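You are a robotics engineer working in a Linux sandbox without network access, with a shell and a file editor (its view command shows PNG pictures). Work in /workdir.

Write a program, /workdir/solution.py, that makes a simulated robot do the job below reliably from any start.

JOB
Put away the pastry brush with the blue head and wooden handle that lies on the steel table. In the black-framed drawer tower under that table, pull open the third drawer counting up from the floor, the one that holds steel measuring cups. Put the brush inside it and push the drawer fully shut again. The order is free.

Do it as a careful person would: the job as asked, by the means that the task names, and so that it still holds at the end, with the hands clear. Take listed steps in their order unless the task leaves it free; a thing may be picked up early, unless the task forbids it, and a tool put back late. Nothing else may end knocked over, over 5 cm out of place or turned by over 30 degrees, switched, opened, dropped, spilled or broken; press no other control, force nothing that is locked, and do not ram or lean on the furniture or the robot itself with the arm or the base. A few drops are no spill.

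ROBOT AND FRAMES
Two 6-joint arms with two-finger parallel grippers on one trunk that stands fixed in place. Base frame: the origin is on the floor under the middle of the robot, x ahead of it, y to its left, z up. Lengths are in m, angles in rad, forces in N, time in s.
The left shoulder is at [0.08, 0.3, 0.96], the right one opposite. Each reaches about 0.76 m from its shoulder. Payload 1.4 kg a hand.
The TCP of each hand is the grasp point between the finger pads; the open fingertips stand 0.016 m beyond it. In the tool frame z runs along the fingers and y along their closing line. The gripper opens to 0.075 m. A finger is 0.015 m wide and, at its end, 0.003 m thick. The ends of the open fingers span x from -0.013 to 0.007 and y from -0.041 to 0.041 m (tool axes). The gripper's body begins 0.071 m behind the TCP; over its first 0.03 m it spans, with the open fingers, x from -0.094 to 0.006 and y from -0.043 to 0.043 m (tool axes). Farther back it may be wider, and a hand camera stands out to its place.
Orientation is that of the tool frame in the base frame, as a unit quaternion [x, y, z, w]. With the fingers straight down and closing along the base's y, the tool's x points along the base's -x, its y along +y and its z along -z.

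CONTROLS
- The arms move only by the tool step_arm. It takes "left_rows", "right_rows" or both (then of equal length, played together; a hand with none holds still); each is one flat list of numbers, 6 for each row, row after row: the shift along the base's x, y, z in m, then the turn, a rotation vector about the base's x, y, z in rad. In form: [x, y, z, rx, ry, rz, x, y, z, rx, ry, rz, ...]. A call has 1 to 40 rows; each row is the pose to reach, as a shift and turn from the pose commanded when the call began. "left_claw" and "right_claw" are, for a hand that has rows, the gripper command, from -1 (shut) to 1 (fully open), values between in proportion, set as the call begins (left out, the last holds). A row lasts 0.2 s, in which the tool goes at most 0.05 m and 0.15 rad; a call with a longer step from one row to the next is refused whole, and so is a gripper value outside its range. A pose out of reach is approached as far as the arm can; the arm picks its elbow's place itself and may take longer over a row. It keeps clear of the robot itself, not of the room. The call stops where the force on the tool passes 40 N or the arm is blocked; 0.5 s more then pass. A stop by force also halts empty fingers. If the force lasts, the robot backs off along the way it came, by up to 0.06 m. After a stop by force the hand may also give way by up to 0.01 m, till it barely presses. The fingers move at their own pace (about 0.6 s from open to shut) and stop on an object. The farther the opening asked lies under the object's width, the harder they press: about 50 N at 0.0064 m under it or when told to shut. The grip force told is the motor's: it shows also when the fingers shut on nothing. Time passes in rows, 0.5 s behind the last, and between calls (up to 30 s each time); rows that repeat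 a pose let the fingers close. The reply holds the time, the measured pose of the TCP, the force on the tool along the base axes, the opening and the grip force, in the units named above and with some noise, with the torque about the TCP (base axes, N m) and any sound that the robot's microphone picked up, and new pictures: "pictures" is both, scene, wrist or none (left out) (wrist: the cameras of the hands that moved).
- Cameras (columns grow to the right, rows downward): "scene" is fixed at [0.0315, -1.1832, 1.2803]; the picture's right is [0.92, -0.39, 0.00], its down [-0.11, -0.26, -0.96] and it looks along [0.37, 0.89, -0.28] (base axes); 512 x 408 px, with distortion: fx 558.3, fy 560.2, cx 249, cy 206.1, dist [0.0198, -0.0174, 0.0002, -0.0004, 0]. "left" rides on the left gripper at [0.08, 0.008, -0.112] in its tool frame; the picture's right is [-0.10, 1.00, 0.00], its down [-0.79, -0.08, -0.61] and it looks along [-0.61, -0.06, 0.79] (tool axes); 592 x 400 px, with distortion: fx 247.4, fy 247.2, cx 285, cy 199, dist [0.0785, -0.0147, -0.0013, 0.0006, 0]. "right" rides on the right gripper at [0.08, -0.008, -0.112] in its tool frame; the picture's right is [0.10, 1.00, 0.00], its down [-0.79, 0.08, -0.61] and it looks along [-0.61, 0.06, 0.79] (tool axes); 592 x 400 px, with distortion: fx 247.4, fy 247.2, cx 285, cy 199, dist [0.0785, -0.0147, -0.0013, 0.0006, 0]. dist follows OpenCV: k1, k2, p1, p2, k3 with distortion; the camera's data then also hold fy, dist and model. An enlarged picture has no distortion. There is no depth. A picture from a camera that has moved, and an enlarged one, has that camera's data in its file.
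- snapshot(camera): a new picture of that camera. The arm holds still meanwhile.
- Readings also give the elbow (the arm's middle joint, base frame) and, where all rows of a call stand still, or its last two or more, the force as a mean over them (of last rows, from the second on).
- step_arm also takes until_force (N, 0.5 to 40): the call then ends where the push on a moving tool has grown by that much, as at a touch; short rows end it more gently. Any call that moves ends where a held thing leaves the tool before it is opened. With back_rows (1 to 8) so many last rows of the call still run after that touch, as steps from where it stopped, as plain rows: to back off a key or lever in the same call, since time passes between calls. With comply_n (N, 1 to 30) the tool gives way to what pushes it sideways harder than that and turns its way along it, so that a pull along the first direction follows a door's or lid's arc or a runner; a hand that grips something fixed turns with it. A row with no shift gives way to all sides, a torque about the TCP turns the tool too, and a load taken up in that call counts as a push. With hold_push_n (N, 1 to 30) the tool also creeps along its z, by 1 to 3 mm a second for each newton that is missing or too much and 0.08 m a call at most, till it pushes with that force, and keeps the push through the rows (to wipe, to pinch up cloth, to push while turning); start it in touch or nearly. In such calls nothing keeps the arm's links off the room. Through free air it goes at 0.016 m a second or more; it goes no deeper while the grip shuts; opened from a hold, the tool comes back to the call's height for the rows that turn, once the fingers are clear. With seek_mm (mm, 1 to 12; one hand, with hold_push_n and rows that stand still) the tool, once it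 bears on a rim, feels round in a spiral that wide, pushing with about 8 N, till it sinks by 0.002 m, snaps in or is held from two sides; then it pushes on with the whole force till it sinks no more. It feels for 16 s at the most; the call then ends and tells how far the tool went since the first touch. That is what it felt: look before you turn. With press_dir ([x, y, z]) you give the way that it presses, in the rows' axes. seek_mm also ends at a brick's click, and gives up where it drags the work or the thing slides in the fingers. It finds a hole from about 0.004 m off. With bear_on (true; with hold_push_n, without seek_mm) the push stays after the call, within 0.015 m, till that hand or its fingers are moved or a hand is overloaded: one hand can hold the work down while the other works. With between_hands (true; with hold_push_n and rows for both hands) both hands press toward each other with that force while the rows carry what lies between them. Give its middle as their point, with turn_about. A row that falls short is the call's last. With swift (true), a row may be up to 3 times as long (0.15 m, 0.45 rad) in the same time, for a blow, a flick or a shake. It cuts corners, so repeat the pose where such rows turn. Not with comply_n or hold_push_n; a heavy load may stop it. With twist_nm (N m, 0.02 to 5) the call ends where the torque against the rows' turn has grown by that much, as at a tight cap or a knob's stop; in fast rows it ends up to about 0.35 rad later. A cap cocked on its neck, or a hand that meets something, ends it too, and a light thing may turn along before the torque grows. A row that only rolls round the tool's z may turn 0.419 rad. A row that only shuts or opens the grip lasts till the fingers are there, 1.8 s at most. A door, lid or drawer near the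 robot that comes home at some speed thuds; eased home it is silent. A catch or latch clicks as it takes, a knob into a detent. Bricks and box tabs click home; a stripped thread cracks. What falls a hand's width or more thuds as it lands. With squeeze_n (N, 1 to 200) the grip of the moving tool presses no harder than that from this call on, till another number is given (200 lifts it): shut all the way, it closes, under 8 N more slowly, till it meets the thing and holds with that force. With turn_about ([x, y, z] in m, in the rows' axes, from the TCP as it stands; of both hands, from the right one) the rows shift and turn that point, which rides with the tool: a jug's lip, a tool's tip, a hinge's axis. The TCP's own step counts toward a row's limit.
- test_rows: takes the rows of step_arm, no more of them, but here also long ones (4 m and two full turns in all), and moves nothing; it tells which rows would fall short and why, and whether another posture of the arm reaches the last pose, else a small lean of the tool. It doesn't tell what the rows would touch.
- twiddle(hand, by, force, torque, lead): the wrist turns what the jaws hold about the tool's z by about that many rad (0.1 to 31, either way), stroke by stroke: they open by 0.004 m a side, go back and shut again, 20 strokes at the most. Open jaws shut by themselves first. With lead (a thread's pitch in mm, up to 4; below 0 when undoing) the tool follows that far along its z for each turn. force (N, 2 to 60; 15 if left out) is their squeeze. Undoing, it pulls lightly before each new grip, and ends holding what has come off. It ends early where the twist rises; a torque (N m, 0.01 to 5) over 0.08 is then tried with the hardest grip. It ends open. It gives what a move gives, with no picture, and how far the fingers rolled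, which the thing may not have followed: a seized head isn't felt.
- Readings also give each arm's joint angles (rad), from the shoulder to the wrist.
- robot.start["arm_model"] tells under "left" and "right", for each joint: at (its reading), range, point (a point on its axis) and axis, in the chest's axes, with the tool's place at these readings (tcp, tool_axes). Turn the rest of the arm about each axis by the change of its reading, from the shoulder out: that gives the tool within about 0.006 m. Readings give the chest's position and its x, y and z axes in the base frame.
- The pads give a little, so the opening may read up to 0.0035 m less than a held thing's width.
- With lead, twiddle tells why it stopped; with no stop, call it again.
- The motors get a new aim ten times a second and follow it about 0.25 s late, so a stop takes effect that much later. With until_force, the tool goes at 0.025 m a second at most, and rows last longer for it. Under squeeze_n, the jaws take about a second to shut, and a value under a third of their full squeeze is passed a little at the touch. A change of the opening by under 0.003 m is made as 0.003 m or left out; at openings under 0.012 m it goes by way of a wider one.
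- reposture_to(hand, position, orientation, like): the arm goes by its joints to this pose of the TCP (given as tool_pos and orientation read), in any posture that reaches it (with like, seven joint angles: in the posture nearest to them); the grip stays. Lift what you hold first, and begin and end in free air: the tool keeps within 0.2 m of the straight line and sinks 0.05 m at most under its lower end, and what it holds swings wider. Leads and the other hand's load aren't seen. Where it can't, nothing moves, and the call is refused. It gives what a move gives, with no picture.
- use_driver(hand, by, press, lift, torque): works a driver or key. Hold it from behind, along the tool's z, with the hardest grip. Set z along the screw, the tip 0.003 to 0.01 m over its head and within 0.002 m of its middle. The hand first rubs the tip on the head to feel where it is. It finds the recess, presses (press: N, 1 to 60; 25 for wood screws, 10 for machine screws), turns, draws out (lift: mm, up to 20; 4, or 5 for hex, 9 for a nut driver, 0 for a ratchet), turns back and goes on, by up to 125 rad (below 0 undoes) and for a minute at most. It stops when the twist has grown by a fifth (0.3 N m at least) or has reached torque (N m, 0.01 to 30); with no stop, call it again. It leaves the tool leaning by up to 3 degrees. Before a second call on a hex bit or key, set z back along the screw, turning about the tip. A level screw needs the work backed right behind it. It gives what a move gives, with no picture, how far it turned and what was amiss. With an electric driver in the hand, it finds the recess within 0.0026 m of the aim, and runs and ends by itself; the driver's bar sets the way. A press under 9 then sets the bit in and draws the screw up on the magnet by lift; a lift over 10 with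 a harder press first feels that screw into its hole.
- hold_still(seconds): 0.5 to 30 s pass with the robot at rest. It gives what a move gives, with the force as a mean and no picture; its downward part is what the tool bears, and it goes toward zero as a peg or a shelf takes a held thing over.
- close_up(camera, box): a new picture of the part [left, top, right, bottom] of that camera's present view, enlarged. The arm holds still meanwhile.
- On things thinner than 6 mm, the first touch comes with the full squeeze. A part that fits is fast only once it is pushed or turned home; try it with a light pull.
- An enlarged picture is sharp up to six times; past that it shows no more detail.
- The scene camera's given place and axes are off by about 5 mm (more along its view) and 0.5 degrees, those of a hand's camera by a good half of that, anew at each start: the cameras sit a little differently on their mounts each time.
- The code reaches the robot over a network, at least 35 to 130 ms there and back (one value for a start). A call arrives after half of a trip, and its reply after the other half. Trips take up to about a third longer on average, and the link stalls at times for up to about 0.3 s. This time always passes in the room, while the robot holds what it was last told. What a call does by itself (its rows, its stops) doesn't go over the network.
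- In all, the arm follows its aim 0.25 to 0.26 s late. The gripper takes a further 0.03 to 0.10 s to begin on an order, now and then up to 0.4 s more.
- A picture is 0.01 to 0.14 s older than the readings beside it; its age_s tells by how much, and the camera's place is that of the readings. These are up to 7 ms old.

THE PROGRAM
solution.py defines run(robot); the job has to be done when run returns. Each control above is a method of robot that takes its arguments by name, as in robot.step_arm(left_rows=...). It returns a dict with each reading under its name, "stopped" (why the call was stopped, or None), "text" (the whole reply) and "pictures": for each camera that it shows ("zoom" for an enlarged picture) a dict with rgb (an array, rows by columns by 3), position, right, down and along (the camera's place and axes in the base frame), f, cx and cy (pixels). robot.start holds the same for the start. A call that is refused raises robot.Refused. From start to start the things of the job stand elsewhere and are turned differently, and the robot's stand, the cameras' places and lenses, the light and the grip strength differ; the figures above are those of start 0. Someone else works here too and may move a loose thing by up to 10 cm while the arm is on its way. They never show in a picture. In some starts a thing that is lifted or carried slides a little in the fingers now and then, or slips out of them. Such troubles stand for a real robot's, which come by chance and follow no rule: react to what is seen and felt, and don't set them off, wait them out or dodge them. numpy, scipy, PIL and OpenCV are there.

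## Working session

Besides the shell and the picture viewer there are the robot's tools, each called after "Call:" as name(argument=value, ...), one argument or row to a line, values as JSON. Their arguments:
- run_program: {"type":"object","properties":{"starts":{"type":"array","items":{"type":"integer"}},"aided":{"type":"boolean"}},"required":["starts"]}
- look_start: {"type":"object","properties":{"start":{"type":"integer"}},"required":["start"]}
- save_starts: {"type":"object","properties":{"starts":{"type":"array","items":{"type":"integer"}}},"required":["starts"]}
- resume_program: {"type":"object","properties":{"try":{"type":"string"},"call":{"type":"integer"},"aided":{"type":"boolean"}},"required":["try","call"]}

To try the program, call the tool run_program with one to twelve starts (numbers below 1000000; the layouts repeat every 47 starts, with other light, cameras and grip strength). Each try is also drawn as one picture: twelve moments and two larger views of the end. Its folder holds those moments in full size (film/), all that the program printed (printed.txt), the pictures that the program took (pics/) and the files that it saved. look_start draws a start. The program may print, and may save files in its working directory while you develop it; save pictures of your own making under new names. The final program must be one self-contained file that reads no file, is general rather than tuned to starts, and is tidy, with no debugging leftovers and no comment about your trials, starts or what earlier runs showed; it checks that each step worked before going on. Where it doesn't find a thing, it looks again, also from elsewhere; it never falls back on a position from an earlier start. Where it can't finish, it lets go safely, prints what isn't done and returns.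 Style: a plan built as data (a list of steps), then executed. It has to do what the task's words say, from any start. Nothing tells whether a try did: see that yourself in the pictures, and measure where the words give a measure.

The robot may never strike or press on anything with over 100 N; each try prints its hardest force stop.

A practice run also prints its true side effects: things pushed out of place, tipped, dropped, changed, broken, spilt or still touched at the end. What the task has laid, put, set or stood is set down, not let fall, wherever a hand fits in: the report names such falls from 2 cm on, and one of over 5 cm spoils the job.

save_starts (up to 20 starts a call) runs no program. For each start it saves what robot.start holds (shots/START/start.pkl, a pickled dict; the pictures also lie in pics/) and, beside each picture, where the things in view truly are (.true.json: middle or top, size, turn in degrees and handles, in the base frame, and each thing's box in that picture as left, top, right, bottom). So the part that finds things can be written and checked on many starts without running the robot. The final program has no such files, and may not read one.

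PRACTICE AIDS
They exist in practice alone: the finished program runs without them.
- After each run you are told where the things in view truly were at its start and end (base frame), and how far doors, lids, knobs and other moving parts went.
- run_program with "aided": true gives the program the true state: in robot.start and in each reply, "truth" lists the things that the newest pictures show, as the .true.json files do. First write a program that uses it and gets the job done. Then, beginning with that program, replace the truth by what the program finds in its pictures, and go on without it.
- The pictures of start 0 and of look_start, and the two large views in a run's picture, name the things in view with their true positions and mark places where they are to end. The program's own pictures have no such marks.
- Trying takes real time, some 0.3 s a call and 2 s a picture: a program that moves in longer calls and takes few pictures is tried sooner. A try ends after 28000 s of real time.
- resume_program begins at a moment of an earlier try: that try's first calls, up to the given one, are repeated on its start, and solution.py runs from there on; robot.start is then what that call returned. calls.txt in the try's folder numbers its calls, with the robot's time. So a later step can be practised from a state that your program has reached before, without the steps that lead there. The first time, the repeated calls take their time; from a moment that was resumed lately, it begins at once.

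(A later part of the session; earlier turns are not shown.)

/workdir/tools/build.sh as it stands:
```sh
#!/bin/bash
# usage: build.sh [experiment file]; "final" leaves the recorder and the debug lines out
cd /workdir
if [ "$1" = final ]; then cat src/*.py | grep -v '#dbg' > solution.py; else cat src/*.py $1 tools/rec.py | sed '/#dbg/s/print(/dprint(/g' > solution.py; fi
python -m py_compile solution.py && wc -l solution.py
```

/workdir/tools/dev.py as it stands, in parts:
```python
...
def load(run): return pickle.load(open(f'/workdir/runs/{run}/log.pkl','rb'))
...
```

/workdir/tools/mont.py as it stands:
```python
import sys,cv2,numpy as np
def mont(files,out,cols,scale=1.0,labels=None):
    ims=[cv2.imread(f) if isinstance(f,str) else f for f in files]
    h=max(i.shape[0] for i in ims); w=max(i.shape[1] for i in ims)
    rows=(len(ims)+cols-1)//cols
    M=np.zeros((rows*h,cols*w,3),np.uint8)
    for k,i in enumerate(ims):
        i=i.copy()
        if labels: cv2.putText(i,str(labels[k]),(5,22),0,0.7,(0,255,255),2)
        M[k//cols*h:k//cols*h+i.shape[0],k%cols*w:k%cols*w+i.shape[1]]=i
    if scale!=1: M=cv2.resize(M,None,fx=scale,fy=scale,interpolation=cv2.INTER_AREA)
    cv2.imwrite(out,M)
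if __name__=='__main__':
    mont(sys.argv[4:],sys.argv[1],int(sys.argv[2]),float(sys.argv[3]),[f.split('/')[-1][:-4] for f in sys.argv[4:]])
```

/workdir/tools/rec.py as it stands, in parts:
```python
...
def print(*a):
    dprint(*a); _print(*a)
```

Call:
run_program(
  starts=[83,130,95,96,100,101,102,104,105,106,107,108],
  aided=true,
)

```text
start 83: the program ran to its end; ended at 243 s after 100 calls; force stops 0; side effects: none; picture: runs/023_start83/film.png
truly, at the start (base frame, m): third tower drawer middle [0.8, -0.014, 0.541], slid to 0.0 (shut 0.0, open 0.27); pastry brush middle [0.627, -0.034, 0.906], turned 64.0 degrees; small tray middle [0.766, 0.335, 0.912], turned -93.0 degrees; mug middle [0.826, 0.276, 0.948], turned -90.0 degrees; glass jar middle [0.65, -0.48, 0.58], turned -90.0 degrees
truly, at the end (base frame, m): third tower drawer middle [0.8, -0.014, 0.541], slid to -0.0 (shut 0.0, open 0.27); small tray middle [0.766, 0.335, 0.912], turned -93.0 degrees; mug middle [0.826, 0.276, 0.948], turned -90.0 degrees; glass jar middle [0.65, -0.48, 0.58], turned -90.0 degrees
truly, parts that move: third tower drawer slides from 0 (shut) to 270 (open) mm: 0 at the start, 0 to 264.8 on the way, -0 at the end; top tower drawer slides from 0 (shut) to 270 (open) mm: 0 at the start, 0 to 0 on the way, 0 at the end; fourth tower drawer slides from 0 (shut) to 270 (open) mm: 0 at the start, 0 to 0 on the way, 0 at the end; second tower drawer slides from 0 (shut) to 270 (open) mm: 0 at the start, 0 to 0 on the way, 0 at the end
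The brush is in the third drawer, and the drawer is shut.

start 130: the program ran to its end; ended at 213 s after 86 calls; force stops 0; side effects: none; picture: runs/023_start130/film.png
truly, at the start (base frame, m): third tower drawer middle [0.8, -0.014, 0.541], slid to 0.0 (shut 0.0, open 0.27); pastry brush middle [0.627, -0.034, 0.906], turned 64.0 degrees; small tray middle [0.766, 0.335, 0.912], turned -93.0 degrees; mug middle [0.826, 0.276, 0.948], turned -90.0 degrees; glass jar middle [0.65, -0.48, 0.58], turned -90.0 degrees
truly, at the end (base frame, m): third tower drawer middle [0.8, -0.014, 0.541], slid to -0.0 (shut 0.0, open 0.27); small tray middle [0.766, 0.335, 0.912], turned -93.0 degrees; mug middle [0.826, 0.276, 0.948], turned -90.0 degrees; glass jar middle [0.65, -0.48, 0.58], turned -90.0 degrees
truly, parts that move: third tower drawer slides from 0 (shut) to 270 (open) mm: 0 at the start, 0 to 264.8 on the way, -0 at the end; fourth tower drawer slides from 0 (shut) to 270 (open) mm: 0 at the start, 0 to 0 on the way, 0 at the end; top tower drawer slides from 0 (shut) to 270 (open) mm: 0 at the start, 0 to 0 on the way, 0 at the end; second tower drawer slides from 0 (shut) to 270 (open) mm: 0 at the start, 0 to 0 on the way, 0 at the end
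The brush is in the third drawer, and the drawer is shut.

start 95: the program ran to its end; ended at 221 s after 82 calls; force stops 0; side effects: none; picture: runs/023_start95/film.png
truly, at the start (base frame, m): third tower drawer middle [0.85, 0.036, 0.541], slid to 0.0 (shut 0.0, open 0.27); pastry brush middle [0.649, -0.201, 0.906], turned -23.0 degrees; small tray middle [0.68, 0.301, 0.912], turned -93.0 degrees; mug middle [0.74, 0.242, 0.948], turned -90.0 degrees
truly, at the end (base frame, m): third tower drawer middle [0.85, 0.036, 0.541], slid to -0.0 (shut 0.0, open 0.27); small tray middle [0.68, 0.301, 0.912], turned -93.0 degrees; mug middle [0.74, 0.242, 0.948], turned -90.0 degrees
truly, parts that move: third tower drawer slides from 0 (shut) to 270 (open) mm: 0 at the start, 0 to 268.3 on the way, -0 at the end; top tower drawer slides from 0 (shut) to 270 (open) mm: 0 at the start, 0 to 0 on the way, 0 at the end; fourth tower drawer slides from 0 (shut) to 270 (open) mm: 0 at the start, 0 to 0 on the way, 0 at the end; second tower drawer slides from 0 (shut) to 270 (open) mm: 0 at the start, 0 to 0 on the way, 0 at the end
The brush is in the third drawer, and the drawer is shut.

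start 96: the program ran to its end; ended at 225 s after 88 calls; force stops 0; side effects: none; picture: runs/023_start96/film.png
truly, at the start (base frame, m): third tower drawer middle [0.8, -0.014, 0.541], slid to 0.0 (shut 0.0, open 0.27); pastry brush middle [0.699, -0.191, 0.906], turned 15.0 degrees; small tray middle [0.73, 0.335, 0.912], turned -93.0 degrees; mug middle [0.79, 0.276, 0.948], turned -90.0 degrees; glass jar middle [0.65, -0.48, 0.58], turned -90.0 degrees
truly, at the end (base frame, m): third tower drawer middle [0.8, -0.014, 0.541], slid to -0.0 (shut 0.0, open 0.27); small tray middle [0.73, 0.335, 0.912], turned -93.0 degrees; mug middle [0.79, 0.276, 0.948], turned -90.0 degrees; glass jar middle [0.65, -0.48, 0.58], turned -90.0 degrees
truly, parts that move: third tower drawer slides from 0 (shut) to 270 (open) mm: 0 at the start, 0 to 265.5 on the way, -0 at the end; fourth tower drawer slides from 0 (shut) to 270 (open) mm: 0 at the start, 0 to 0 on the way, 0 at the end; top tower drawer slides from 0 (shut) to 270 (open) mm: 0 at the start, 0 to 0 on the way, 0 at the end; second tower drawer slides from 0 (shut) to 270 (open) mm: 0 at the start, 0 to 0 on the way, 0 at the end
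The brush is in the third drawer, and the drawer is shut.

start 100: the program ran to its end; ended at 269 s after 112 calls; force stops 0; side effects: none; picture: runs/023_start100/film.png
truly, at the start (base frame, m): third tower drawer middle [0.8, 0.036, 0.541], slid to 0.0 (shut 0.0, open 0.27); pastry brush middle [0.575, -0.174, 0.906], turned -101.0 degrees; small tray middle [0.63, 0.331, 0.912], turned -93.0 degrees; mug middle [0.69, 0.272, 0.948], turned -90.0 degrees; glass jar middle [0.65, -0.43, 0.58], turned -90.0 degrees
truly, at the end (base frame, m): third tower drawer middle [0.8, 0.036, 0.541], slid to -0.0 (shut 0.0, open 0.27); pastry brush middle [0.754, 0.024, 0.524], turned -175.0 degrees; small tray middle [0.63, 0.331, 0.912], turned -93.0 degrees; mug middle [0.69, 0.272, 0.948], turned -90.0 degrees; glass jar middle [0.65, -0.43, 0.58], turned -90.0 degrees
truly, parts that move: third tower drawer slides from 0 (shut) to 270 (open) mm: 0 at the start, 0 to 263.2 on the way, -0 at the end; fourth tower drawer slides from 0 (shut) to 270 (open) mm: 0 at the start, 0 to 0 on the way, 0 at the end; top tower drawer slides from 0 (shut) to 270 (open) mm: 0 at the start, 0 to 0 on the way, 0 at the end; second tower drawer slides from 0 (shut) to 270 (open) mm: 0 at the start, 0 to 0 on the way, 0 at the end
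The brush is in the third drawer, and the drawer is shut.

start 101: the program ran to its end; ended at 292 s after 122 calls; force stops 0; side effects: none; picture: runs/023_start101/film.png
truly, at the start (base frame, m): third tower drawer middle [0.8, 0.086, 0.541], slid to 0.0 (shut 0.0, open 0.27); pastry brush middle [0.736, 0.021, 0.906], turned 111.0 degrees; glass jar middle [0.65, -0.38, 0.58], turned -90.0 degrees; small tray middle [0.811, 0.435, 0.912], turned -93.0 degrees
truly, at the end (base frame, m): third tower drawer middle [0.8, 0.086, 0.541], slid to -0.0 (shut 0.0, open 0.27); pastry brush middle [0.753, 0.064, 0.524], turned 177.0 degrees; glass jar middle [0.65, -0.38, 0.58], turned -90.0 degrees; small tray middle [0.811, 0.435, 0.912], turned -93.0 degrees
truly, parts that move: third tower drawer slides from 0 (shut) to 270 (open) mm: 0 at the start, 0 to 270 on the way, -0 at the end; fourth tower drawer slides from 0 (shut) to 270 (open) mm: 0 at the start, 0 to 0 on the way, 0 at the end; top tower drawer slides from 0 (shut) to 270 (open) mm: 0 at the start, 0 to 0 on the way, 0 at the end; second tower drawer slides from 0 (shut) to 270 (open) mm: 0 at the start, 0 to 0 on the way, 0 at the end
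The brush is in the third drawer, and the drawer is shut.

start 102: the program ran to its end; ended at 218 s after 80 calls; force stops 0; side effects: none; picture: runs/023_start102/film.png
truly, at the start (base frame, m): third tower drawer middle [0.85, 0.036, 0.541], slid to 0.0 (shut 0.0, open 0.27); pastry brush middle [0.677, -0.162, 0.906], turned -169.0 degrees; small tray middle [0.68, 0.315, 0.912], turned -93.0 degrees; mug middle [0.74, 0.256, 0.948], turned -90.0 degrees
truly, at the end (base frame, m): third tower drawer middle [0.85, 0.036, 0.541], slid to -0.0 (shut 0.0, open 0.27); pastry brush middle [0.812, 0.017, 0.524], turned -177.0 degrees; small tray middle [0.68, 0.315, 0.912], turned -93.0 degrees; mug middle [0.74, 0.256, 0.948], turned -90.0 degrees
truly, parts that move: third tower drawer slides from 0 (shut) to 270 (open) mm: 0 at the start, 0 to 260.1 on the way, -0 at the end; top tower drawer slides from 0 (shut) to 270 (open) mm: 0 at the start, 0 to 0 on the way, 0 at the end; fourth tower drawer slides from 0 (shut) to 270 (open) mm: 0 at the start, 0 to 0 on the way, 0 at the end; second tower drawer slides from 0 (shut) to 270 (open) mm: 0 at the start, 0 to 0 on the way, 0 at the end
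The brush is in the third drawer, and the drawer is shut.

start 104: the program ran to its end; ended at 231 s after 89 calls; force stops 0; side effects: none; picture: runs/023_start104/film.png
truly, at the start (base frame, m): third tower drawer middle [0.85, 0.036, 0.541], slid to 0.0 (shut 0.0, open 0.27); pastry brush middle [0.668, -0.154, 0.906], turned 29.0 degrees; small tray middle [0.759, 0.385, 0.912], turned -93.0 degrees; mug middle [0.819, 0.326, 0.948], turned -90.0 degrees
truly, at the end (base frame, m): third tower drawer middle [0.85, 0.036, 0.541], slid to -0.0 (shut 0.0, open 0.27); small tray middle [0.759, 0.385, 0.912], turned -93.0 degrees; mug middle [0.819, 0.326, 0.948], turned -90.0 degrees
truly, parts that move: third tower drawer slides from 0 (shut) to 270 (open) mm: 0 at the start, 0 to 265.2 on the way, -0 at the end; top tower drawer slides from 0 (shut) to 270 (open) mm: 0 at the start, 0 to 0 on the way, 0 at the end; fourth tower drawer slides from 0 (shut) to 270 (open) mm: 0 at the start, 0 to 0 on the way, 0 at the end; second tower drawer slides from 0 (shut) to 270 (open) mm: 0 at the start, 0 to 0 on the way, 0 at the end
The brush is in the third drawer, and the drawer is shut.

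start 105: the program ran to its end; ended at 220 s after 87 calls; force stops 0; side effects: none; picture: runs/023_start105/film.png
truly, at the start (base frame, m): third tower drawer middle [0.8, 0.036, 0.541], slid to 0.0 (shut 0.0, open 0.27); pastry brush middle [0.588, -0.089, 0.906], turned 133.0 degrees; small tray middle [0.79, 0.385, 0.912], turned -93.0 degrees; glass jar middle [0.65, -0.43, 0.58], turned -90.0 degrees
truly, at the end (base frame, m): third tower drawer middle [0.8, 0.036, 0.541], slid to -0.0 (shut 0.0, open 0.27); pastry brush middle [0.763, 0.021, 0.524], turned -177.0 degrees; small tray middle [0.79, 0.385, 0.912], turned -93.0 degrees; glass jar middle [0.65, -0.43, 0.58], turned -90.0 degrees
truly, parts that move: third tower drawer slides from 0 (shut) to 270 (open) mm: 0 at the start, 0 to 266.7 on the way, -0 at the end; fourth tower drawer slides from 0 (shut) to 270 (open) mm: 0 at the start, 0 to 0 on the way, 0 at the end; top tower drawer slides from 0 (shut) to 270 (open) mm: 0 at the start, 0 to 0 on the way, 0 at the end; second tower drawer slides from 0 (shut) to 270 (open) mm: 0 at the start, 0 to 0 on the way, 0 at the end
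The brush is in the third drawer, and the drawer is shut.

start 106: the program ran to its end; ended at 218 s after 83 calls; force stops 0; side effects: none; picture: runs/023_start106/film.png
truly, at the start (base frame, m): third tower drawer middle [0.8, 0.136, 0.541], slid to 0.0 (shut 0.0, open 0.27); pastry brush middle [0.652, 0.09, 0.906], turned 180.0 degrees; small tray middle [0.684, 0.485, 0.912], turned -93.0 degrees; glass jar middle [0.65, -0.33, 0.58], turned -90.0 degrees
truly, at the end (base frame, m): third tower drawer middle [0.8, 0.136, 0.541], slid to -0.0 (shut 0.0, open 0.27); pastry brush middle [0.76, 0.127, 0.524], turned -173.0 degrees; small tray middle [0.684, 0.485, 0.912], turned -93.0 degrees; glass jar middle [0.65, -0.33, 0.58], turned -90.0 degrees
truly, parts that move: third tower drawer slides from 0 (shut) to 270 (open) mm: 0 at the start, 0 to 270 on the way, -0 at the end; fourth tower drawer slides from 0 (shut) to 270 (open) mm: 0 at the start, 0 to 0 on the way, 0 at the end; top tower drawer slides from 0 (shut) to 270 (open) mm: 0 at the start, 0 to 0 on the way, 0 at the end; second tower drawer slides from 0 (shut) to 270 (open) mm: 0 at the start, 0 to 0 on the way, 0 at the end
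The brush is in the third drawer, and the drawer is shut.

start 107: the program ran to its end; ended at 305 s after 116 calls; force stops 0; side effects: chest brush was dropped, not set down; pastry brush was let fall 44 cm into its place; picture: runs/023_start107/film.png
truly, at the start (base frame, m): third tower drawer middle [0.85, 0.086, 0.541], slid to 0.0 (shut 0.0, open 0.27); pastry brush middle [0.682, -0.192, 0.906], turned -25.0 degrees; glass jar middle [0.7, -0.38, 0.58], turned -90.0 degrees
truly, at the end (base frame, m): third tower drawer middle [0.85, 0.086, 0.541], slid to -0.0 (shut 0.0, open 0.27); glass jar middle [0.7, -0.38, 0.58], turned -90.0 degrees
truly, parts that move: third tower drawer slides from 0 (shut) to 270 (open) mm: 0 at the start, 0 to 266.2 on the way, -0 at the end; top tower drawer slides from 0 (shut) to 270 (open) mm: 0 at the start, 0 to 0 on the way, 0 at the end; fourth tower drawer slides from 0 (shut) to 270 (open) mm: 0 at the start, 0 to 0 on the way, 0 at the end; second tower drawer slides from 0 (shut) to 270 (open) mm: 0 at the start, 0 to 0 on the way, 0 at the end
Could not lay the brush in the drawer: the brush slipped out of the fingers.
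Could not see that the brush lies inside: the brush is not to be seen in the drawer.
Could not lay the brush in the drawer: the brush slipped out of the fingers.
The brush is in the third drawer, and the drawer is shut.

start 108: the program ran to its end; ended at 224 s after 86 calls; force stops 0; side effects: none; picture: runs/023_start108/film.png
truly, at the start (base frame, m): third tower drawer middle [0.8, 0.086, 0.541], slid to 0.0 (shut 0.0, open 0.27); pastry brush middle [0.611, -0.162, 0.906], turned 41.0 degrees; small tray middle [0.737, 0.435, 0.912], turned -93.0 degrees; glass jar middle [0.65, -0.38, 0.58], turned -90.0 degrees; mug middle [0.797, 0.376, 0.948], turned -90.0 degrees
truly, at the end (base frame, m): third tower drawer middle [0.8, 0.086, 0.541], slid to -0.0 (shut 0.0, open 0.27); small tray middle [0.737, 0.435, 0.912], turned -93.0 degrees; glass jar middle [0.65, -0.38, 0.58], turned -90.0 degrees; mug middle [0.797, 0.376, 0.948], turned -90.0 degrees
truly, parts that move: third tower drawer slides from 0 (shut) to 270 (open) mm: 0 at the start, 0 to 264.7 on the way, -0 at the end; top tower drawer slides from 0 (shut) to 270 (open) mm: 0 at the start, 0 to 0 on the way, 0 at the end; fourth tower drawer slides from 0 (shut) to 270 (open) mm: 0 at the start, 0 to 0 on the way, 0 at the end; second tower drawer slides from 0 (shut) to 270 (open) mm: 0 at the start, 0 to 0 on the way, 0 at the end
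The brush is in the third drawer, and the drawer is shut.
```

```bash
cd /workdir; cat runs/023_start107/dbg.txt | cut -c1-200; cat tools/calls.py; cd tools; python calls.py 023_start107 40 62 | cut -c1-260
```

```text
== find the drawer tower 1
  sight left 1 182 0.91 0.0 [-3.5396  1.8376  0.39    0.7891 -0.2577  0.1503]
  sight left 1 159 0.9 0.0001 [ 2.1069 -2.8882  3.9166  0.0553  0.1517 -0.2527]
  sight right 1 207 0.89 0.0 [ 2.3675  3.1631 -2.5297 -0.6626 -0.0658 -0.4303]
  sight right 1 149 0.88 0.0 [-0.2529  0.5398 -0.0093 -0.1753  0.0957  0.0108]
== pull the third drawer open 12
stroke left [-0.024  0.04   0.59 ] 0 0.0 [30. 60.] 0.035
  sight left 1 135 0.88 0.0 [-4.657   4.0945 -2.5432 -0.5126  0.2101 -0.3033]
  feel 7 3 [ 7.0775  0.3606 -2.6061 -1.9355  1.0878 -2.5204] [-17.5947   1.2753  11.8   ]  [-0.0]
 gripped 0.0097 [  3.1921   2.224    2.4812 -14.6815   3.7504 -23.2314] [-14.093    1.6603  11.    ]
 pulled 0.27045332903722774 0.0097 [ 3.3008  0.1859 -4.9   ]
== find room beside the measuring cups 29
  sight left 16 42 0.68 0.2661 [-4.3924 -5.0142 -2.2313  0.6729 -1.4214  0.6475]
  sight left 1 78 0.81 0.2633 [ 2.0325 -6.2295 -3.3909  0.8987 -0.8924  0.0378]
cups [ 0.1069  0.0542  0.038   0.1245 -0.078   0.038 ]
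{'left': [12, 12, 12, 13, 11, 12, 11, 9, 5, 7, 6, 8, 7, 9, 11, 11], 'right': [10, 11, 12, 10, 10, 12, 10, 9, 5, 7, 8, 7, 7, 9, 8, 10]}
== pick up the brush 34
brush [ 0.0042 -0.2782  0.9044] -25.54769831775812 ('true', array([ 0.0072, -0.2769,  0.906 ]), -25, 0)
 pinch right station -0.075 pitch/skew/tilt [50.  0.  0.]
  close 72 1.0 0.3184250714726 [ 2.3498 -1.6314 -0.0212  0.039  -0.0511 -0.0646]
  touch [ 0.0911 -0.1177  3.1737 -0.1309  0.1943 -0.0744] [1.0056 0.9943 3.4   ] elbow 1.0173157924489415
  closed 0.0164 0.017036363636363634
== lay the brush in the drawer 52
place 0.0122 [ 0.15   -0.007   0.5287] [2.0255 6.9241 5.571 ] [-0.1711 -0.0281  1.    ]
Could not lay the brush in the drawer: the brush slipped out of the fingers.
== see that the brush lies inside 53
  sight left 16 39 0.66 0.2642 [-0.7897 -1.8603 -0.8374  0.2408 -1.1665  0.8072]
  sight left 16 73 0.78 0.2626 [ 2.5643 -5.1788 -2.4952  0.5807 -0.5999  0.1238]
  sight right 16 36 0.72 0.2603 [ 3.6135 -4.4615 -6.1085 -0.2543 -0.5438  0.6511]
  sight right 16 55 0.63 0.2645 [-2.0764 -1.477  -6.2281 -0.0484 -0.8128  0.7848]
Could not see that the brush lies inside: the brush is not to be seen in the drawer.
== find room beside the measuring cups 65
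  sight left 16 39 0.66 0.2643 [-1.3695 -1.6692 -0.6682  0.268  -1.0626  0.796 ]
  sight left 1 79 0.89 0.2651 [-1.5926 -2.2963 -3.1143  0.2218 -0.8721 -0.4895]
cups [ 0.108   0.054   0.038   0.1253 -0.0787  0.038 ]
{'left': [9, 13, 13, 13, 9, 12, 12, 10, 8, 9, 7, 7, 8, 10, 8, 10], 'right': [10, 13, 12, 12, 11, 12, 10, 9, 8, 9, 8, 7, 8, 9, 11, 10]}
== pick up the brush 71
brush [-0.0619 -0.1909  0.8919] -21.592107461231123 ('true', array([-0.0703, -0.1947,  0.906 ]), -22, 0)
 pinch right station -0.075 pitch/skew/tilt [50.  0.  0.]
  close 72 1.0 0.3622589882500612 [ 1.8914 -0.3556 -0.8212 -0.1352 -0.1471  0.045 ]
  touch [ 0.5636  0.7621  3.1664  0.06    0.04   -0.2213] [0.4006 0.1988 2.3   ] elbow 1.3018854816707932
  closed 0.0164 0.017036363636363634
== lay the brush in the drawer 85
place 0.0122 [ 0.1497 -0.0115  0.529 ] [2.783  7.1784 2.6546] [-0.2034 -0.023   1.    ]
Could not lay the brush in the drawer: the brush slipped out of the fingers.
== see that the brush lies inside 86
  sight left 16 33 0.67 0.2638 [-0.5226 -0.7272 -0.2532  0.0031 -0.9637  0.8553]
  sight left 1 74 0.79 0.2637 [ 1.1694 -5.041  -2.164   0.6284 -0.5702  0.2076]
  inside 0.518 [ 0.1923 -0.1514  0.5115] -179.77694309058623 ('true', array([-0.0981, -0.1409,  0.534 ]), 178, 70)
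== push the drawer shut 92
stroke left [0.    0.115 0.59 ] 1 0.0 [20. 55.] 0.035
  feel 16 3 [46.3364  4.4286 15.6154  0.804   0.0573  1.6421] [-22.288    3.4778  13.    ]  [-0.0]
  sight left 1 78 0.9 0.0013 [ 2.7744 -8.6083  1.4796  0.1516 -0.4053  1.9737]
== take the hands away 116
The brush is in the third drawer, and the drawer is shut.
from dev import *
r,lo,hi=sys.argv[1],int(sys.argv[2]),int(sys.argv[3]); L=load(r)
for i in range(lo,min(hi+1,len(L))):
    n,k,o=L[i]; h='left' if 'left_rows' in k else 'right'; rows=np.array(k.get(h+'_rows',[0]*6)).reshape(-1,6)
    print(i,h[0],'t%.1f'%o['t'],len(rows),'last',np.round(rows[-1]*1000).astype(int),{a:b for a,b in k.items() if 'rows' not in a},'pos',np.array(o[h+'_tool_pos']),'q',np.array(o[h+'_joint angles'])[MOVING_JOINTS],'F',o[h+'_ft_force'],'w',o[h+'_gripper_width'],o[h+'_grip_force'],(o['stopped'] or '')[:60], o.get('sound',''))
40 r t110.3 1 last [0 0 0 0 0 0] {'pictures': 'wrist'} pos [ 0.581 -0.164  1.009] q [0.347 0.744 0.778 1.059 2.028 0.649] F [-4.9, -2.6, -1.8] w 0.041 0.0  
41 r t113.0 10 last [ 16   6 -62   1  -5  -3] {} pos [ 0.597 -0.157  0.949] q [0.351 0.784 0.951 0.846 2.032 0.66 ] F [-1.1, -0.3, 1.6] w 0.041 0.1  
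42 r t114.5 5 last [  1  -4  13   7 -21   2] {} pos [ 0.598 -0.159  0.946] q [0.346 0.782 0.963 0.829 2.032 0.656] F [5.6, 2.9, 0.7] w 0.041 0.1  
43 r t115.9 4 last [-2  5  7  7 -2 15] {} pos [ 0.597 -0.157  0.952] q [0.349 0.773 0.962 0.838 2.026 0.653] F [-3.5, -0.9, -1.7] w 0.041 0.0  
44 r t116.6 1 last [0 0 0 0 0 0] {'pictures': 'wrist'} pos [ 0.597 -0.157  0.952] q [0.349 0.771 0.962 0.838 2.026 0.653] F [1.6, -0.5, -1.8] w 0.041 0.1  
45 r t118.6 7 last [  7  -5 -32 -13  21 -16] {} pos [ 0.601 -0.16   0.932] q [0.342 0.803 0.981 0.801 2.028 0.651] F [-7.3, -2.4, -1.5] w 0.041 0.0  
46 r t120.0 4 last [  2   4   7  11 -14   4] {} pos [ 0.605 -0.157  0.938] q [0.344 0.803 0.965 0.794 2.026 0.651] F [-5.6, -2.7, -2.3] w 0.041 0.0  
47 r t121.3 4 last [ -4  -5  -1 -10  13 -10] {} pos [ 0.6   -0.161  0.932] q [0.342 0.803 0.983 0.803 2.032 0.658] F [-2.6, 0.1, -1.9] w 0.041 0.1  
48 r t122.9 5 last [  4   5   7  13 -22  18] {} pos [ 0.605 -0.157  0.938] q [0.344 0.803 0.967 0.796 2.026 0.654] F [1.6, 0.9, 0.6] w 0.041 0.1  
49 r t125.4 10 last [  1  -2 -33 -10  28  -1] {} pos [ 0.608 -0.157  0.918] q [0.342 0.82  1.014 0.731 2.025 0.649] F [1.0, 1.0, 3.4] w 0.041 0.1  
50 r t126.8 3 last [0 0 0 0 0 0] {'right_claw': -1.0} pos [ 0.607 -0.159  0.918] q [0.34  0.82  1.012 0.737 2.03  0.649] F [-4.9, -1.5, 0.3] w 0.0164 53.4  
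51 r t129.9 13 last [-17  -1  76   9 -23  -2] {} pos [ 0.59  -0.161  0.971] q [0.346 0.77  0.881 0.942 2.021 0.648] F [-0.1, -0.2, -2.5] w 0.0164 52.4  
52 r t135.2 28 last [-131  227 -312  108  119  462] {} pos [ 0.518 -0.08   1.073] q [0.501 0.438 1.068 0.899 1.887 0.63 ] F [-1.3, 0.0, 0.1] w 0.0 30.6 stopped in row 5 (right hand): the held thing left the tool; 
53 r t138.4 13 last [-125 -220 -193 -140  800  250] {} pos [ 0.394 -0.298  0.883] q [0.009 0.466 1.639 1.044 1.578 0.003] F [0.2, 0.2, 0.6] w 0.0 30.2  
54 l t139.5 3 last [0 0 0 0 0 0] {'left_claw': 1.0} pos [0.398 0.299 0.887] q [-0.002  0.461  1.627  1.047  1.56  -0.009] F [-0.7, 0.0, 0.8] w 0.0749 0.2  
55 l t143.0 12 last [  27 -239 -186    7 -392  143] {} pos [0.427 0.062 0.705] q [0.602 0.867 1.772 0.182 1.808 0.7  ] F [-0.6, 0.4, 0.4] w 0.0749 0.0  
56 l t143.8 1 last [0 0 0 0 0 0] {'pictures': 'wrist'} pos [0.426 0.062 0.704] q [0.602 0.867 1.772 0.182 1.808 0.7  ] F [-1.1, 2.2, 0.9] w 0.0749 0.1  
57 l t145.9 6 last [ -35   48   53 -219   19  -53] {} pos [0.389 0.109 0.752] q [0.461 0.559 2.154 0.014 1.566 0.586] F [2.5, -2.2, -2.6] w 0.0749 0.0  
58 l t146.6 1 last [0 0 0 0 0 0] {'pictures': 'wrist'} pos [0.389 0.109 0.752] q [0.459 0.559 2.154 0.014 1.566 0.586] F [2.6, -2.2, -2.4] w 0.0749 0.0  
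59 l t152.1 11 last [   8  191  135  220  350 -126] {} pos [0.395 0.297 0.885] q [ 0.003  0.461  1.634  1.047  1.562 -0.002] F [-0.8, -0.9, -2.4] w 0.0749 0.1  
60 r t153.6 3 last [0 0 0 0 0 0] {'right_claw': 1.0} pos [ 0.393 -0.298  0.882] q [ 0.007  0.468  1.639  1.047  1.573 -0.007] F [-1.6, -0.2, 0.2] w 0.0749 0.1  
61 r t157.8 15 last [  32  369 -170  217 -399 -153] {} pos [0.426 0.067 0.715] q [0.763 1.012 1.442 0.271 1.698 0.878] F [-2.8, -2.7, 2.8] w 0.0749 0.1  
62 r t158.5 1 last [0 0 0 0 0 0] {'pictures': 'wrist'} pos [0.426 0.068 0.715] q [0.763 1.012 1.442 0.271 1.698 0.878] F [-1.9, -3.0, 2.3] w 0.0749 0.1  
```

View /workdir/runs/023_start107/film.png

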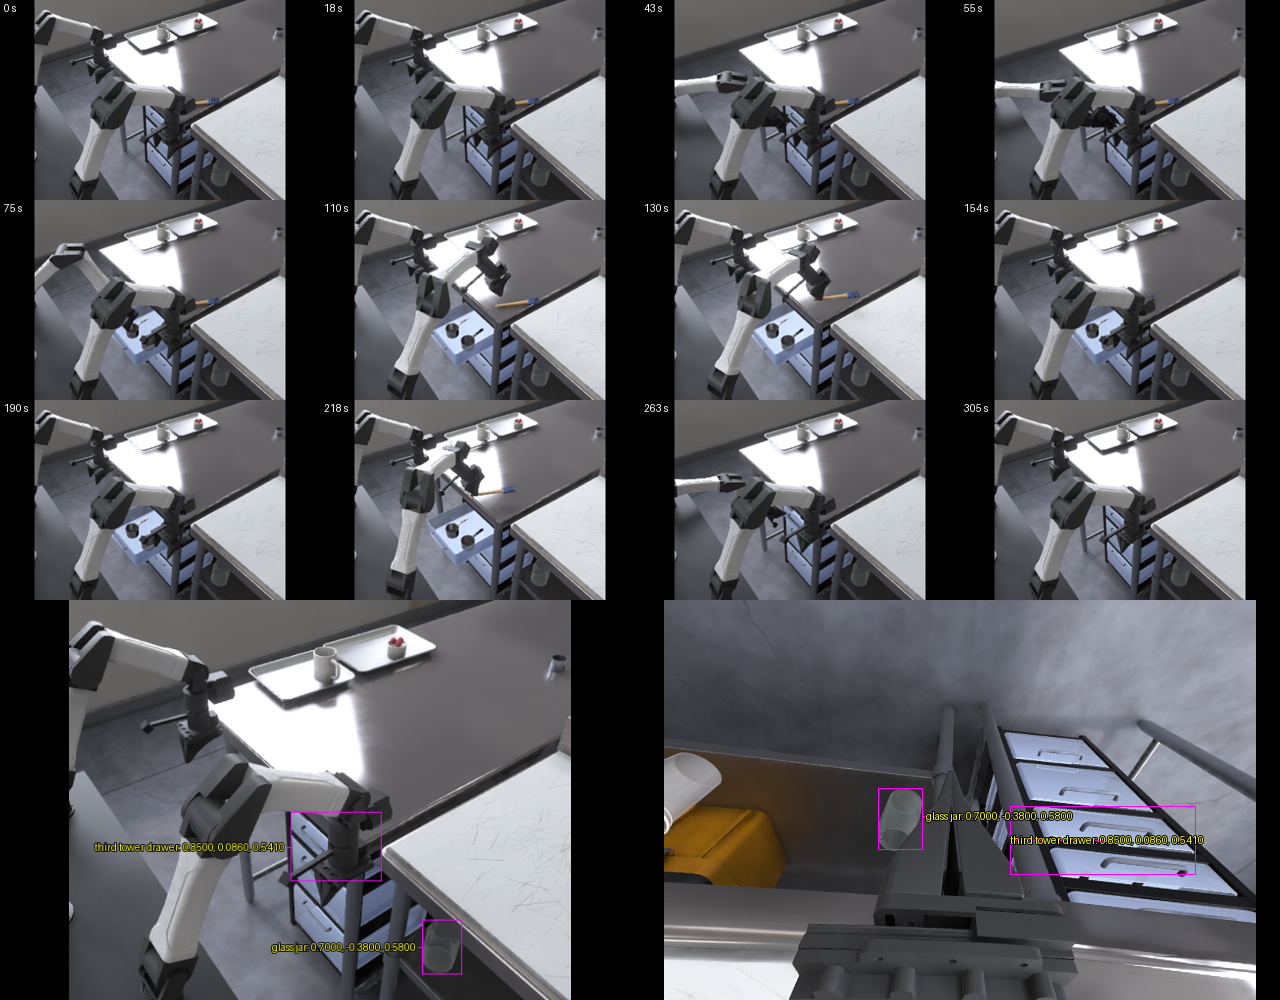

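```bash
cd /workdir/tools; python calls.py 023_start107 82 86 | cut -c1-260; cat > t_slip.py <<'E'
from dev import *
import os,re
for d in sorted(glob.glob('/workdir/runs/01[2-9]*')+glob.glob('/workdir/runs/0[2-9]*')):
    r=d.split('/')[-1]
    if not os.path.exists(d+'/log.pkl'): continue
    L=load(r)
    for i,(n,k,o) in enumerate(L):
        if 'left the tool' in (o.get('stopped') or ''):
            h='left' if 'left_rows' in k else 'right'
            j=max(j for j in range(i) if L[j][1].get(h+'_claw')==-1)
            print(r,i,'grip at',j,'t %.1f -> %.1f'%(L[j][2]['t'],o['t']),'w',L[j][2][h+'_gripper_width'],L[j][2][h+'_grip_force'],'moved',np.array(o[h+'_tool_pos'])-L[j][2][h+'_tool_pos'],o['stopped'][:30],len(k[h+'_rows'])//6, re.findall(r'[Ss]ound[^\n]*',o['text']))
E
python t_slip.py; cd ..; grep -h -A3 'pinch ' runs/02[1-3]*/dbg.txt | grep -E 'touch' | awk '{gsub(/[\[\]]/," "); printf "%.1f/%.1f ", $4, $10}'; echo; python - <<'E'
import pickle
L=pickle.load(open('/workdir/runs/023_start107/log.pkl','rb'))
print(L[52][2]['text']); print(L[85][2]['text'])
E
```

```text
82 r t213.1 8 last [  1  -1 -21   6   1  -9] {} pos [ 0.524 -0.077  0.918] q [0.562 0.644 1.297 0.712 2.112 0.822] F [0.4, 0.2, 2.3] w 0.041 0.0  
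83 r t214.6 3 last [0 0 0 0 0 0] {'right_claw': -1.0} pos [ 0.524 -0.077  0.918] q [0.562 0.644 1.297 0.712 2.112 0.822] F [0.4, 0.3, 1.7] w 0.0164 52.8  
84 r t217.6 12 last [-1  0 68  4 -6  0] {} pos [ 0.52  -0.077  0.972] q [0.562 0.639 1.087 0.942 2.105 0.826] F [-3.2, -1.0, -3.1] w 0.0164 53.3  
85 r t223.7 25 last [ -72  144 -303   77  124  441] {} pos [ 0.416 -0.019  1.028] q [0.787 0.501 1.049 1.171 2.019 0.469] F [-1.2, -2.0, -2.5] w 0.0 30.9 stopped in row 7 (right hand): the held thing left the tool; 
86 r t226.9 13 last [ -18 -281 -142  110  583 -203] {} pos [ 0.399 -0.299  0.885] q [ 0.009  0.468  1.625  1.042  1.578 -0.002] F [4.5, -0.8, 0.9] w 0.0 30.5  
012_start47 46 grip at 44 t 135.5 -> 139.1 w 0.0163 50.0 moved [-0.008 -0.002  0.047] stopped in row 10 (right hand) 12 []
021_start57 47 grip at 46 t 130.4 -> 133.5 w 0.0165 54.5 moved [-0.011 -0.002  0.055] stopped in row 13 (right hand) 13 []
023_start107 52 grip at 50 t 126.8 -> 135.2 w 0.0164 53.4 moved [-0.089  0.079  0.155] stopped in row 5 (right hand): 28 []
023_start107 85 grip at 83 t 214.6 -> 223.7 w 0.0164 52.8 moved [-0.108  0.057  0.11 ] stopped in row 7 (right hand): 25 []
2.0/1.6 2.0/4.2 -0.5/1.7 2.9/1.4 3.3/4.0 3.7/1.8 1.3/3.4 2.1/2.8 4.1/2.9 -0.2/3.8 1.7/-1.6 5.6/1.6 0.5/2.4 4.1/2.2 2.3/0.1 1.4/3.1 2.9/0.6 4.4/2.2 2.1/2.4 4.0/3.2 3.2/3.4 3.2/2.3 0.0/4.6 -0.0/2.2 1.2/-0.1 0.2/3.3 0.6/3.8 
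t: 135.2
left_tool_pos: [0.3979, 0.2994, 0.8872]
left_orientation: [0.004, 1.0, -0.005, 0.003]
left_ft_force: [0.3, 0.8, 0.0]
left_moment: [-0.01, -0.03, -0.04]
left_gripper_width: 0.0749
left_grip_force: 0.0
left_joint angles: [-0.002, 0.461, 0.0, 1.627, 1.047, 1.56, -0.009]
left_elbow: [0.197, 0.3, 1.1959]
right_tool_pos: [0.5182, -0.0802, 1.0729]
right_orientation: [0.116, 0.916, 0.066, 0.379]
right_ft_force: [-1.3, 0.0, 0.1]
right_moment: [0.02, 0.0, -0.01]
right_gripper_width: 0.0
right_grip_force: 30.6
right_joint angles: [0.501, 0.438, 0.0, 1.068, 0.899, 1.887, 0.63]
right_elbow: [0.176, -0.237, 1.1991]
right joints allow a turn about the tool's z of: [1.396, -2.793]
chest position: [0.0001, 0.0002, 0.96]
chest axes: [[1.0, 0.0, 0.0], [0.0, 1.0, 0.0], [0.0, 0.0, 1.0]]
stopped in row 5 (right hand): the held thing left the tool; the commanded pose is now the measured one
t: 223.7
left_tool_pos: [0.3963, 0.2994, 0.8852]
left_orientation: [0.005, 1.0, -0.002, 0.003]
left_ft_force: [0.8, -0.6, -0.7]
left_moment: [0.05, -0.01, 0.01]
left_gripper_width: 0.0749
left_grip_force: 0.0
left_joint angles: [0.002, 0.459, 0.0, 1.637, 1.04, 1.567, -0.007]
left_elbow: [0.1971, 0.3001, 1.197]
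right_tool_pos: [0.4156, -0.0194, 1.0285]
right_orientation: [-0.105, 0.949, -0.056, 0.293]
right_ft_force: [-1.2, -2.0, -2.5]
right_moment: [0.1, -0.04, -0.07]
right_gripper_width: 0.0
right_grip_force: 30.9
right_joint angles: [0.787, 0.501, 0.0, 1.049, 1.171, 2.019, 0.469]
right_elbow: [0.1639, -0.196, 1.1919]
right joints allow a turn about the tool's z of: [1.571, -2.618]
chest position: [0.0001, 0.0002, 0.96]
chest axes: [[1.0, 0.0, 0.0], [0.0, 1.0, 0.0], [0.0, 0.0, 1.0]]
heard: thud, thud
stopped in row 7 (right hand): the held thing left the tool; the commanded pose is now the measured one
```

```bash
cd /workdir; sed -n 48,56p runs/023_start107/calls.txt | cut -c1-200; python - <<'E'
import pickle
L=pickle.load(open('/workdir/runs/023_start107/log.pkl','rb'))
rows=L[52][1]['right_rows']
open('/workdir/solution.py','w').write(f'''
import numpy as np
ROWS=np.array({[round(x,5) for x in rows]}).reshape(-1,6)
def run(robot):
    o=robot.step_arm(right_rows=[0]*6,pictures="wrist")
    print(o["t"],o["right_gripper_width"],[ (t["centre"],t["tilt"]) for t in o["truth"] if t["name"]=="pastry brush"])
    robot.close_up(camera="right",box=[235,110,355,230])
    robot.close_up(camera="scene",box=[220,130,400,250])
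''')
E
```

```text
48 122.9 s step_arm
49 125.4 s step_arm
50 126.8 s step_arm
51 129.9 s step_arm
52 135.2 s step_arm
53 138.4 s step_arm
54 139.5 s step_arm
55 143.0 s step_arm
56 143.8 s step_arm
```

Call:
resume_program(
  try="023_start107",
  call=51,
  aided=true,
)

```text
start 107: the program ran to its end; ended at 131 s after 3 calls; force stops 0; side effects: chest brush is still touched; picture: runs/024_start107/film.png
truly, at the start (base frame, m): third tower drawer middle [0.85, 0.086, 0.541], slid to 0.0 (shut 0.0, open 0.27); pastry brush middle [0.682, -0.192, 0.906], turned -25.0 degrees; glass jar middle [0.7, -0.38, 0.58], turned -90.0 degrees
truly, at the end (base frame, m): third tower drawer middle [0.584, 0.086, 0.541], slid to 0.2659 (shut 0.0, open 0.27); pastry brush middle [0.665, -0.196, 0.956], turned -24.0 degrees; inside of the third tower drawer top [0.588, 0.086, 0.518], turned -90.0 degrees; measuring cup middle [0.554, 0.146, 0.544], turned 8.0 degrees; top tower drawer middle [0.85, 0.086, 0.755], slid to 0.0 (shut 0.0, open 0.27)
truly, parts that move: third tower drawer slides from 0 (shut) to 270 (open) mm: 0 at the start, 0 to 265.9 on the way, 265.9 at the end; top tower drawer slides from 0 (shut) to 270 (open) mm: 0 at the start, 0 to 0 on the way, 0 at the end; fourth tower drawer slides from 0 (shut) to 270 (open) mm: 0 at the start, 0 to 0 on the way, 0 at the end; second tower drawer slides from 0 (shut) to 270 (open) mm: 0 at the start, 0 to 0 on the way, 0 at the end
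130.7 0.0164 [([0.665, -0.196, 0.956], 2)]
```

```bash
cd /workdir; ls runs/024_start107/pics; cd tools; python - <<'E'
import cv2,glob
from mont import mont
f=sorted(glob.glob('/workdir/runs/024_start107/pics/*.png')); print(f)
mont([cv2.resize(cv2.imread(x),(600,500)) for x in f[-3:]],'/workdir/view/a.png',3,1,[x[-14:] for x in f[-3:]])
E
```

```text
070_right.json
070_right.png
071_zoom.json
071_zoom.png
072_zoom.json
072_zoom.png
['/workdir/runs/024_start107/pics/070_right.png', '/workdir/runs/024_start107/pics/071_zoom.png', '/workdir/runs/024_start107/pics/072_zoom.png']
```

View /workdir/view/a.png

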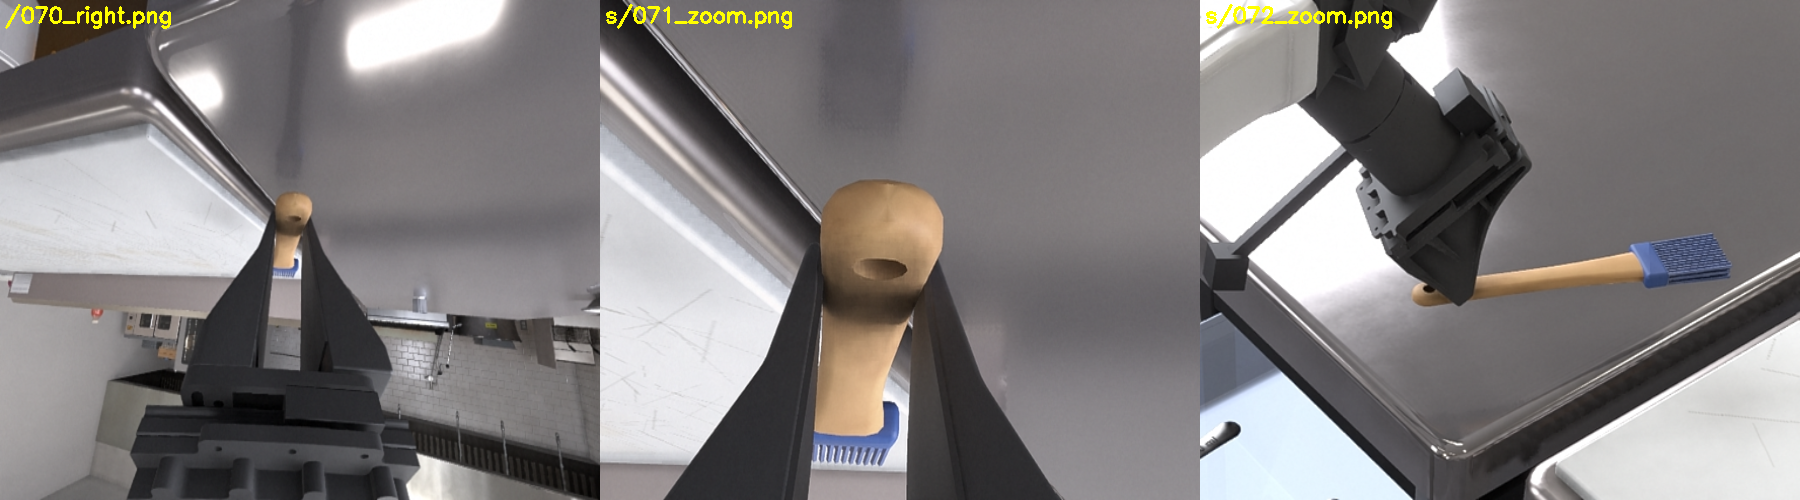

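```bash
cd /workdir; cat > solution.py <<'E'
def run(robot):
    robot.hold_still(seconds=0.5)
E
```

```text
(no output)
```

Call:
resume_program(
  try="023_start107",
  call=83,
  aided=true,
)

```text
start 107: the program ran to its end; ended at 216 s after 1 calls; force stops 0; side effects: chest brush is still touched; picture: runs/025_start107/film.png
truly, at the start (base frame, m): third tower drawer middle [0.85, 0.086, 0.541], slid to 0.0 (shut 0.0, open 0.27); pastry brush middle [0.682, -0.192, 0.906], turned -25.0 degrees; glass jar middle [0.7, -0.38, 0.58], turned -90.0 degrees
truly, at the end (base frame, m): third tower drawer middle [0.584, 0.086, 0.541], slid to 0.2659 (shut 0.0, open 0.27); pastry brush middle [0.602, -0.11, 0.906], turned -23.0 degrees; inside of the third tower drawer top [0.588, 0.086, 0.518], turned -90.0 degrees; measuring cup middle [0.574, 0.016, 0.544], turned 10.0 degrees; measuring cup middle [0.554, 0.146, 0.544], turned 8.0 degrees; top tower drawer middle [0.85, 0.086, 0.755], slid to 0.0 (shut 0.0, open 0.27); pastry brush middle [0.83, 0.036, 0.656], turned 6.0 degrees; fourth tower drawer middle [0.85, 0.086, 0.66], slid to 0.0 (shut 0.0, open 0.27)
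truly, parts that move: third tower drawer slides from 0 (shut) to 270 (open) mm: 0 at the start, 0 to 265.9 on the way, 265.9 at the end; top tower drawer slides from 0 (shut) to 270 (open) mm: 0 at the start, 0 to 0 on the way, 0 at the end; fourth tower drawer slides from 0 (shut) to 270 (open) mm: 0 at the start, 0 to 0 on the way, 0 at the end
```

```bash
cd /workdir; tools/build.sh
```

```text
1676 solution.py
```

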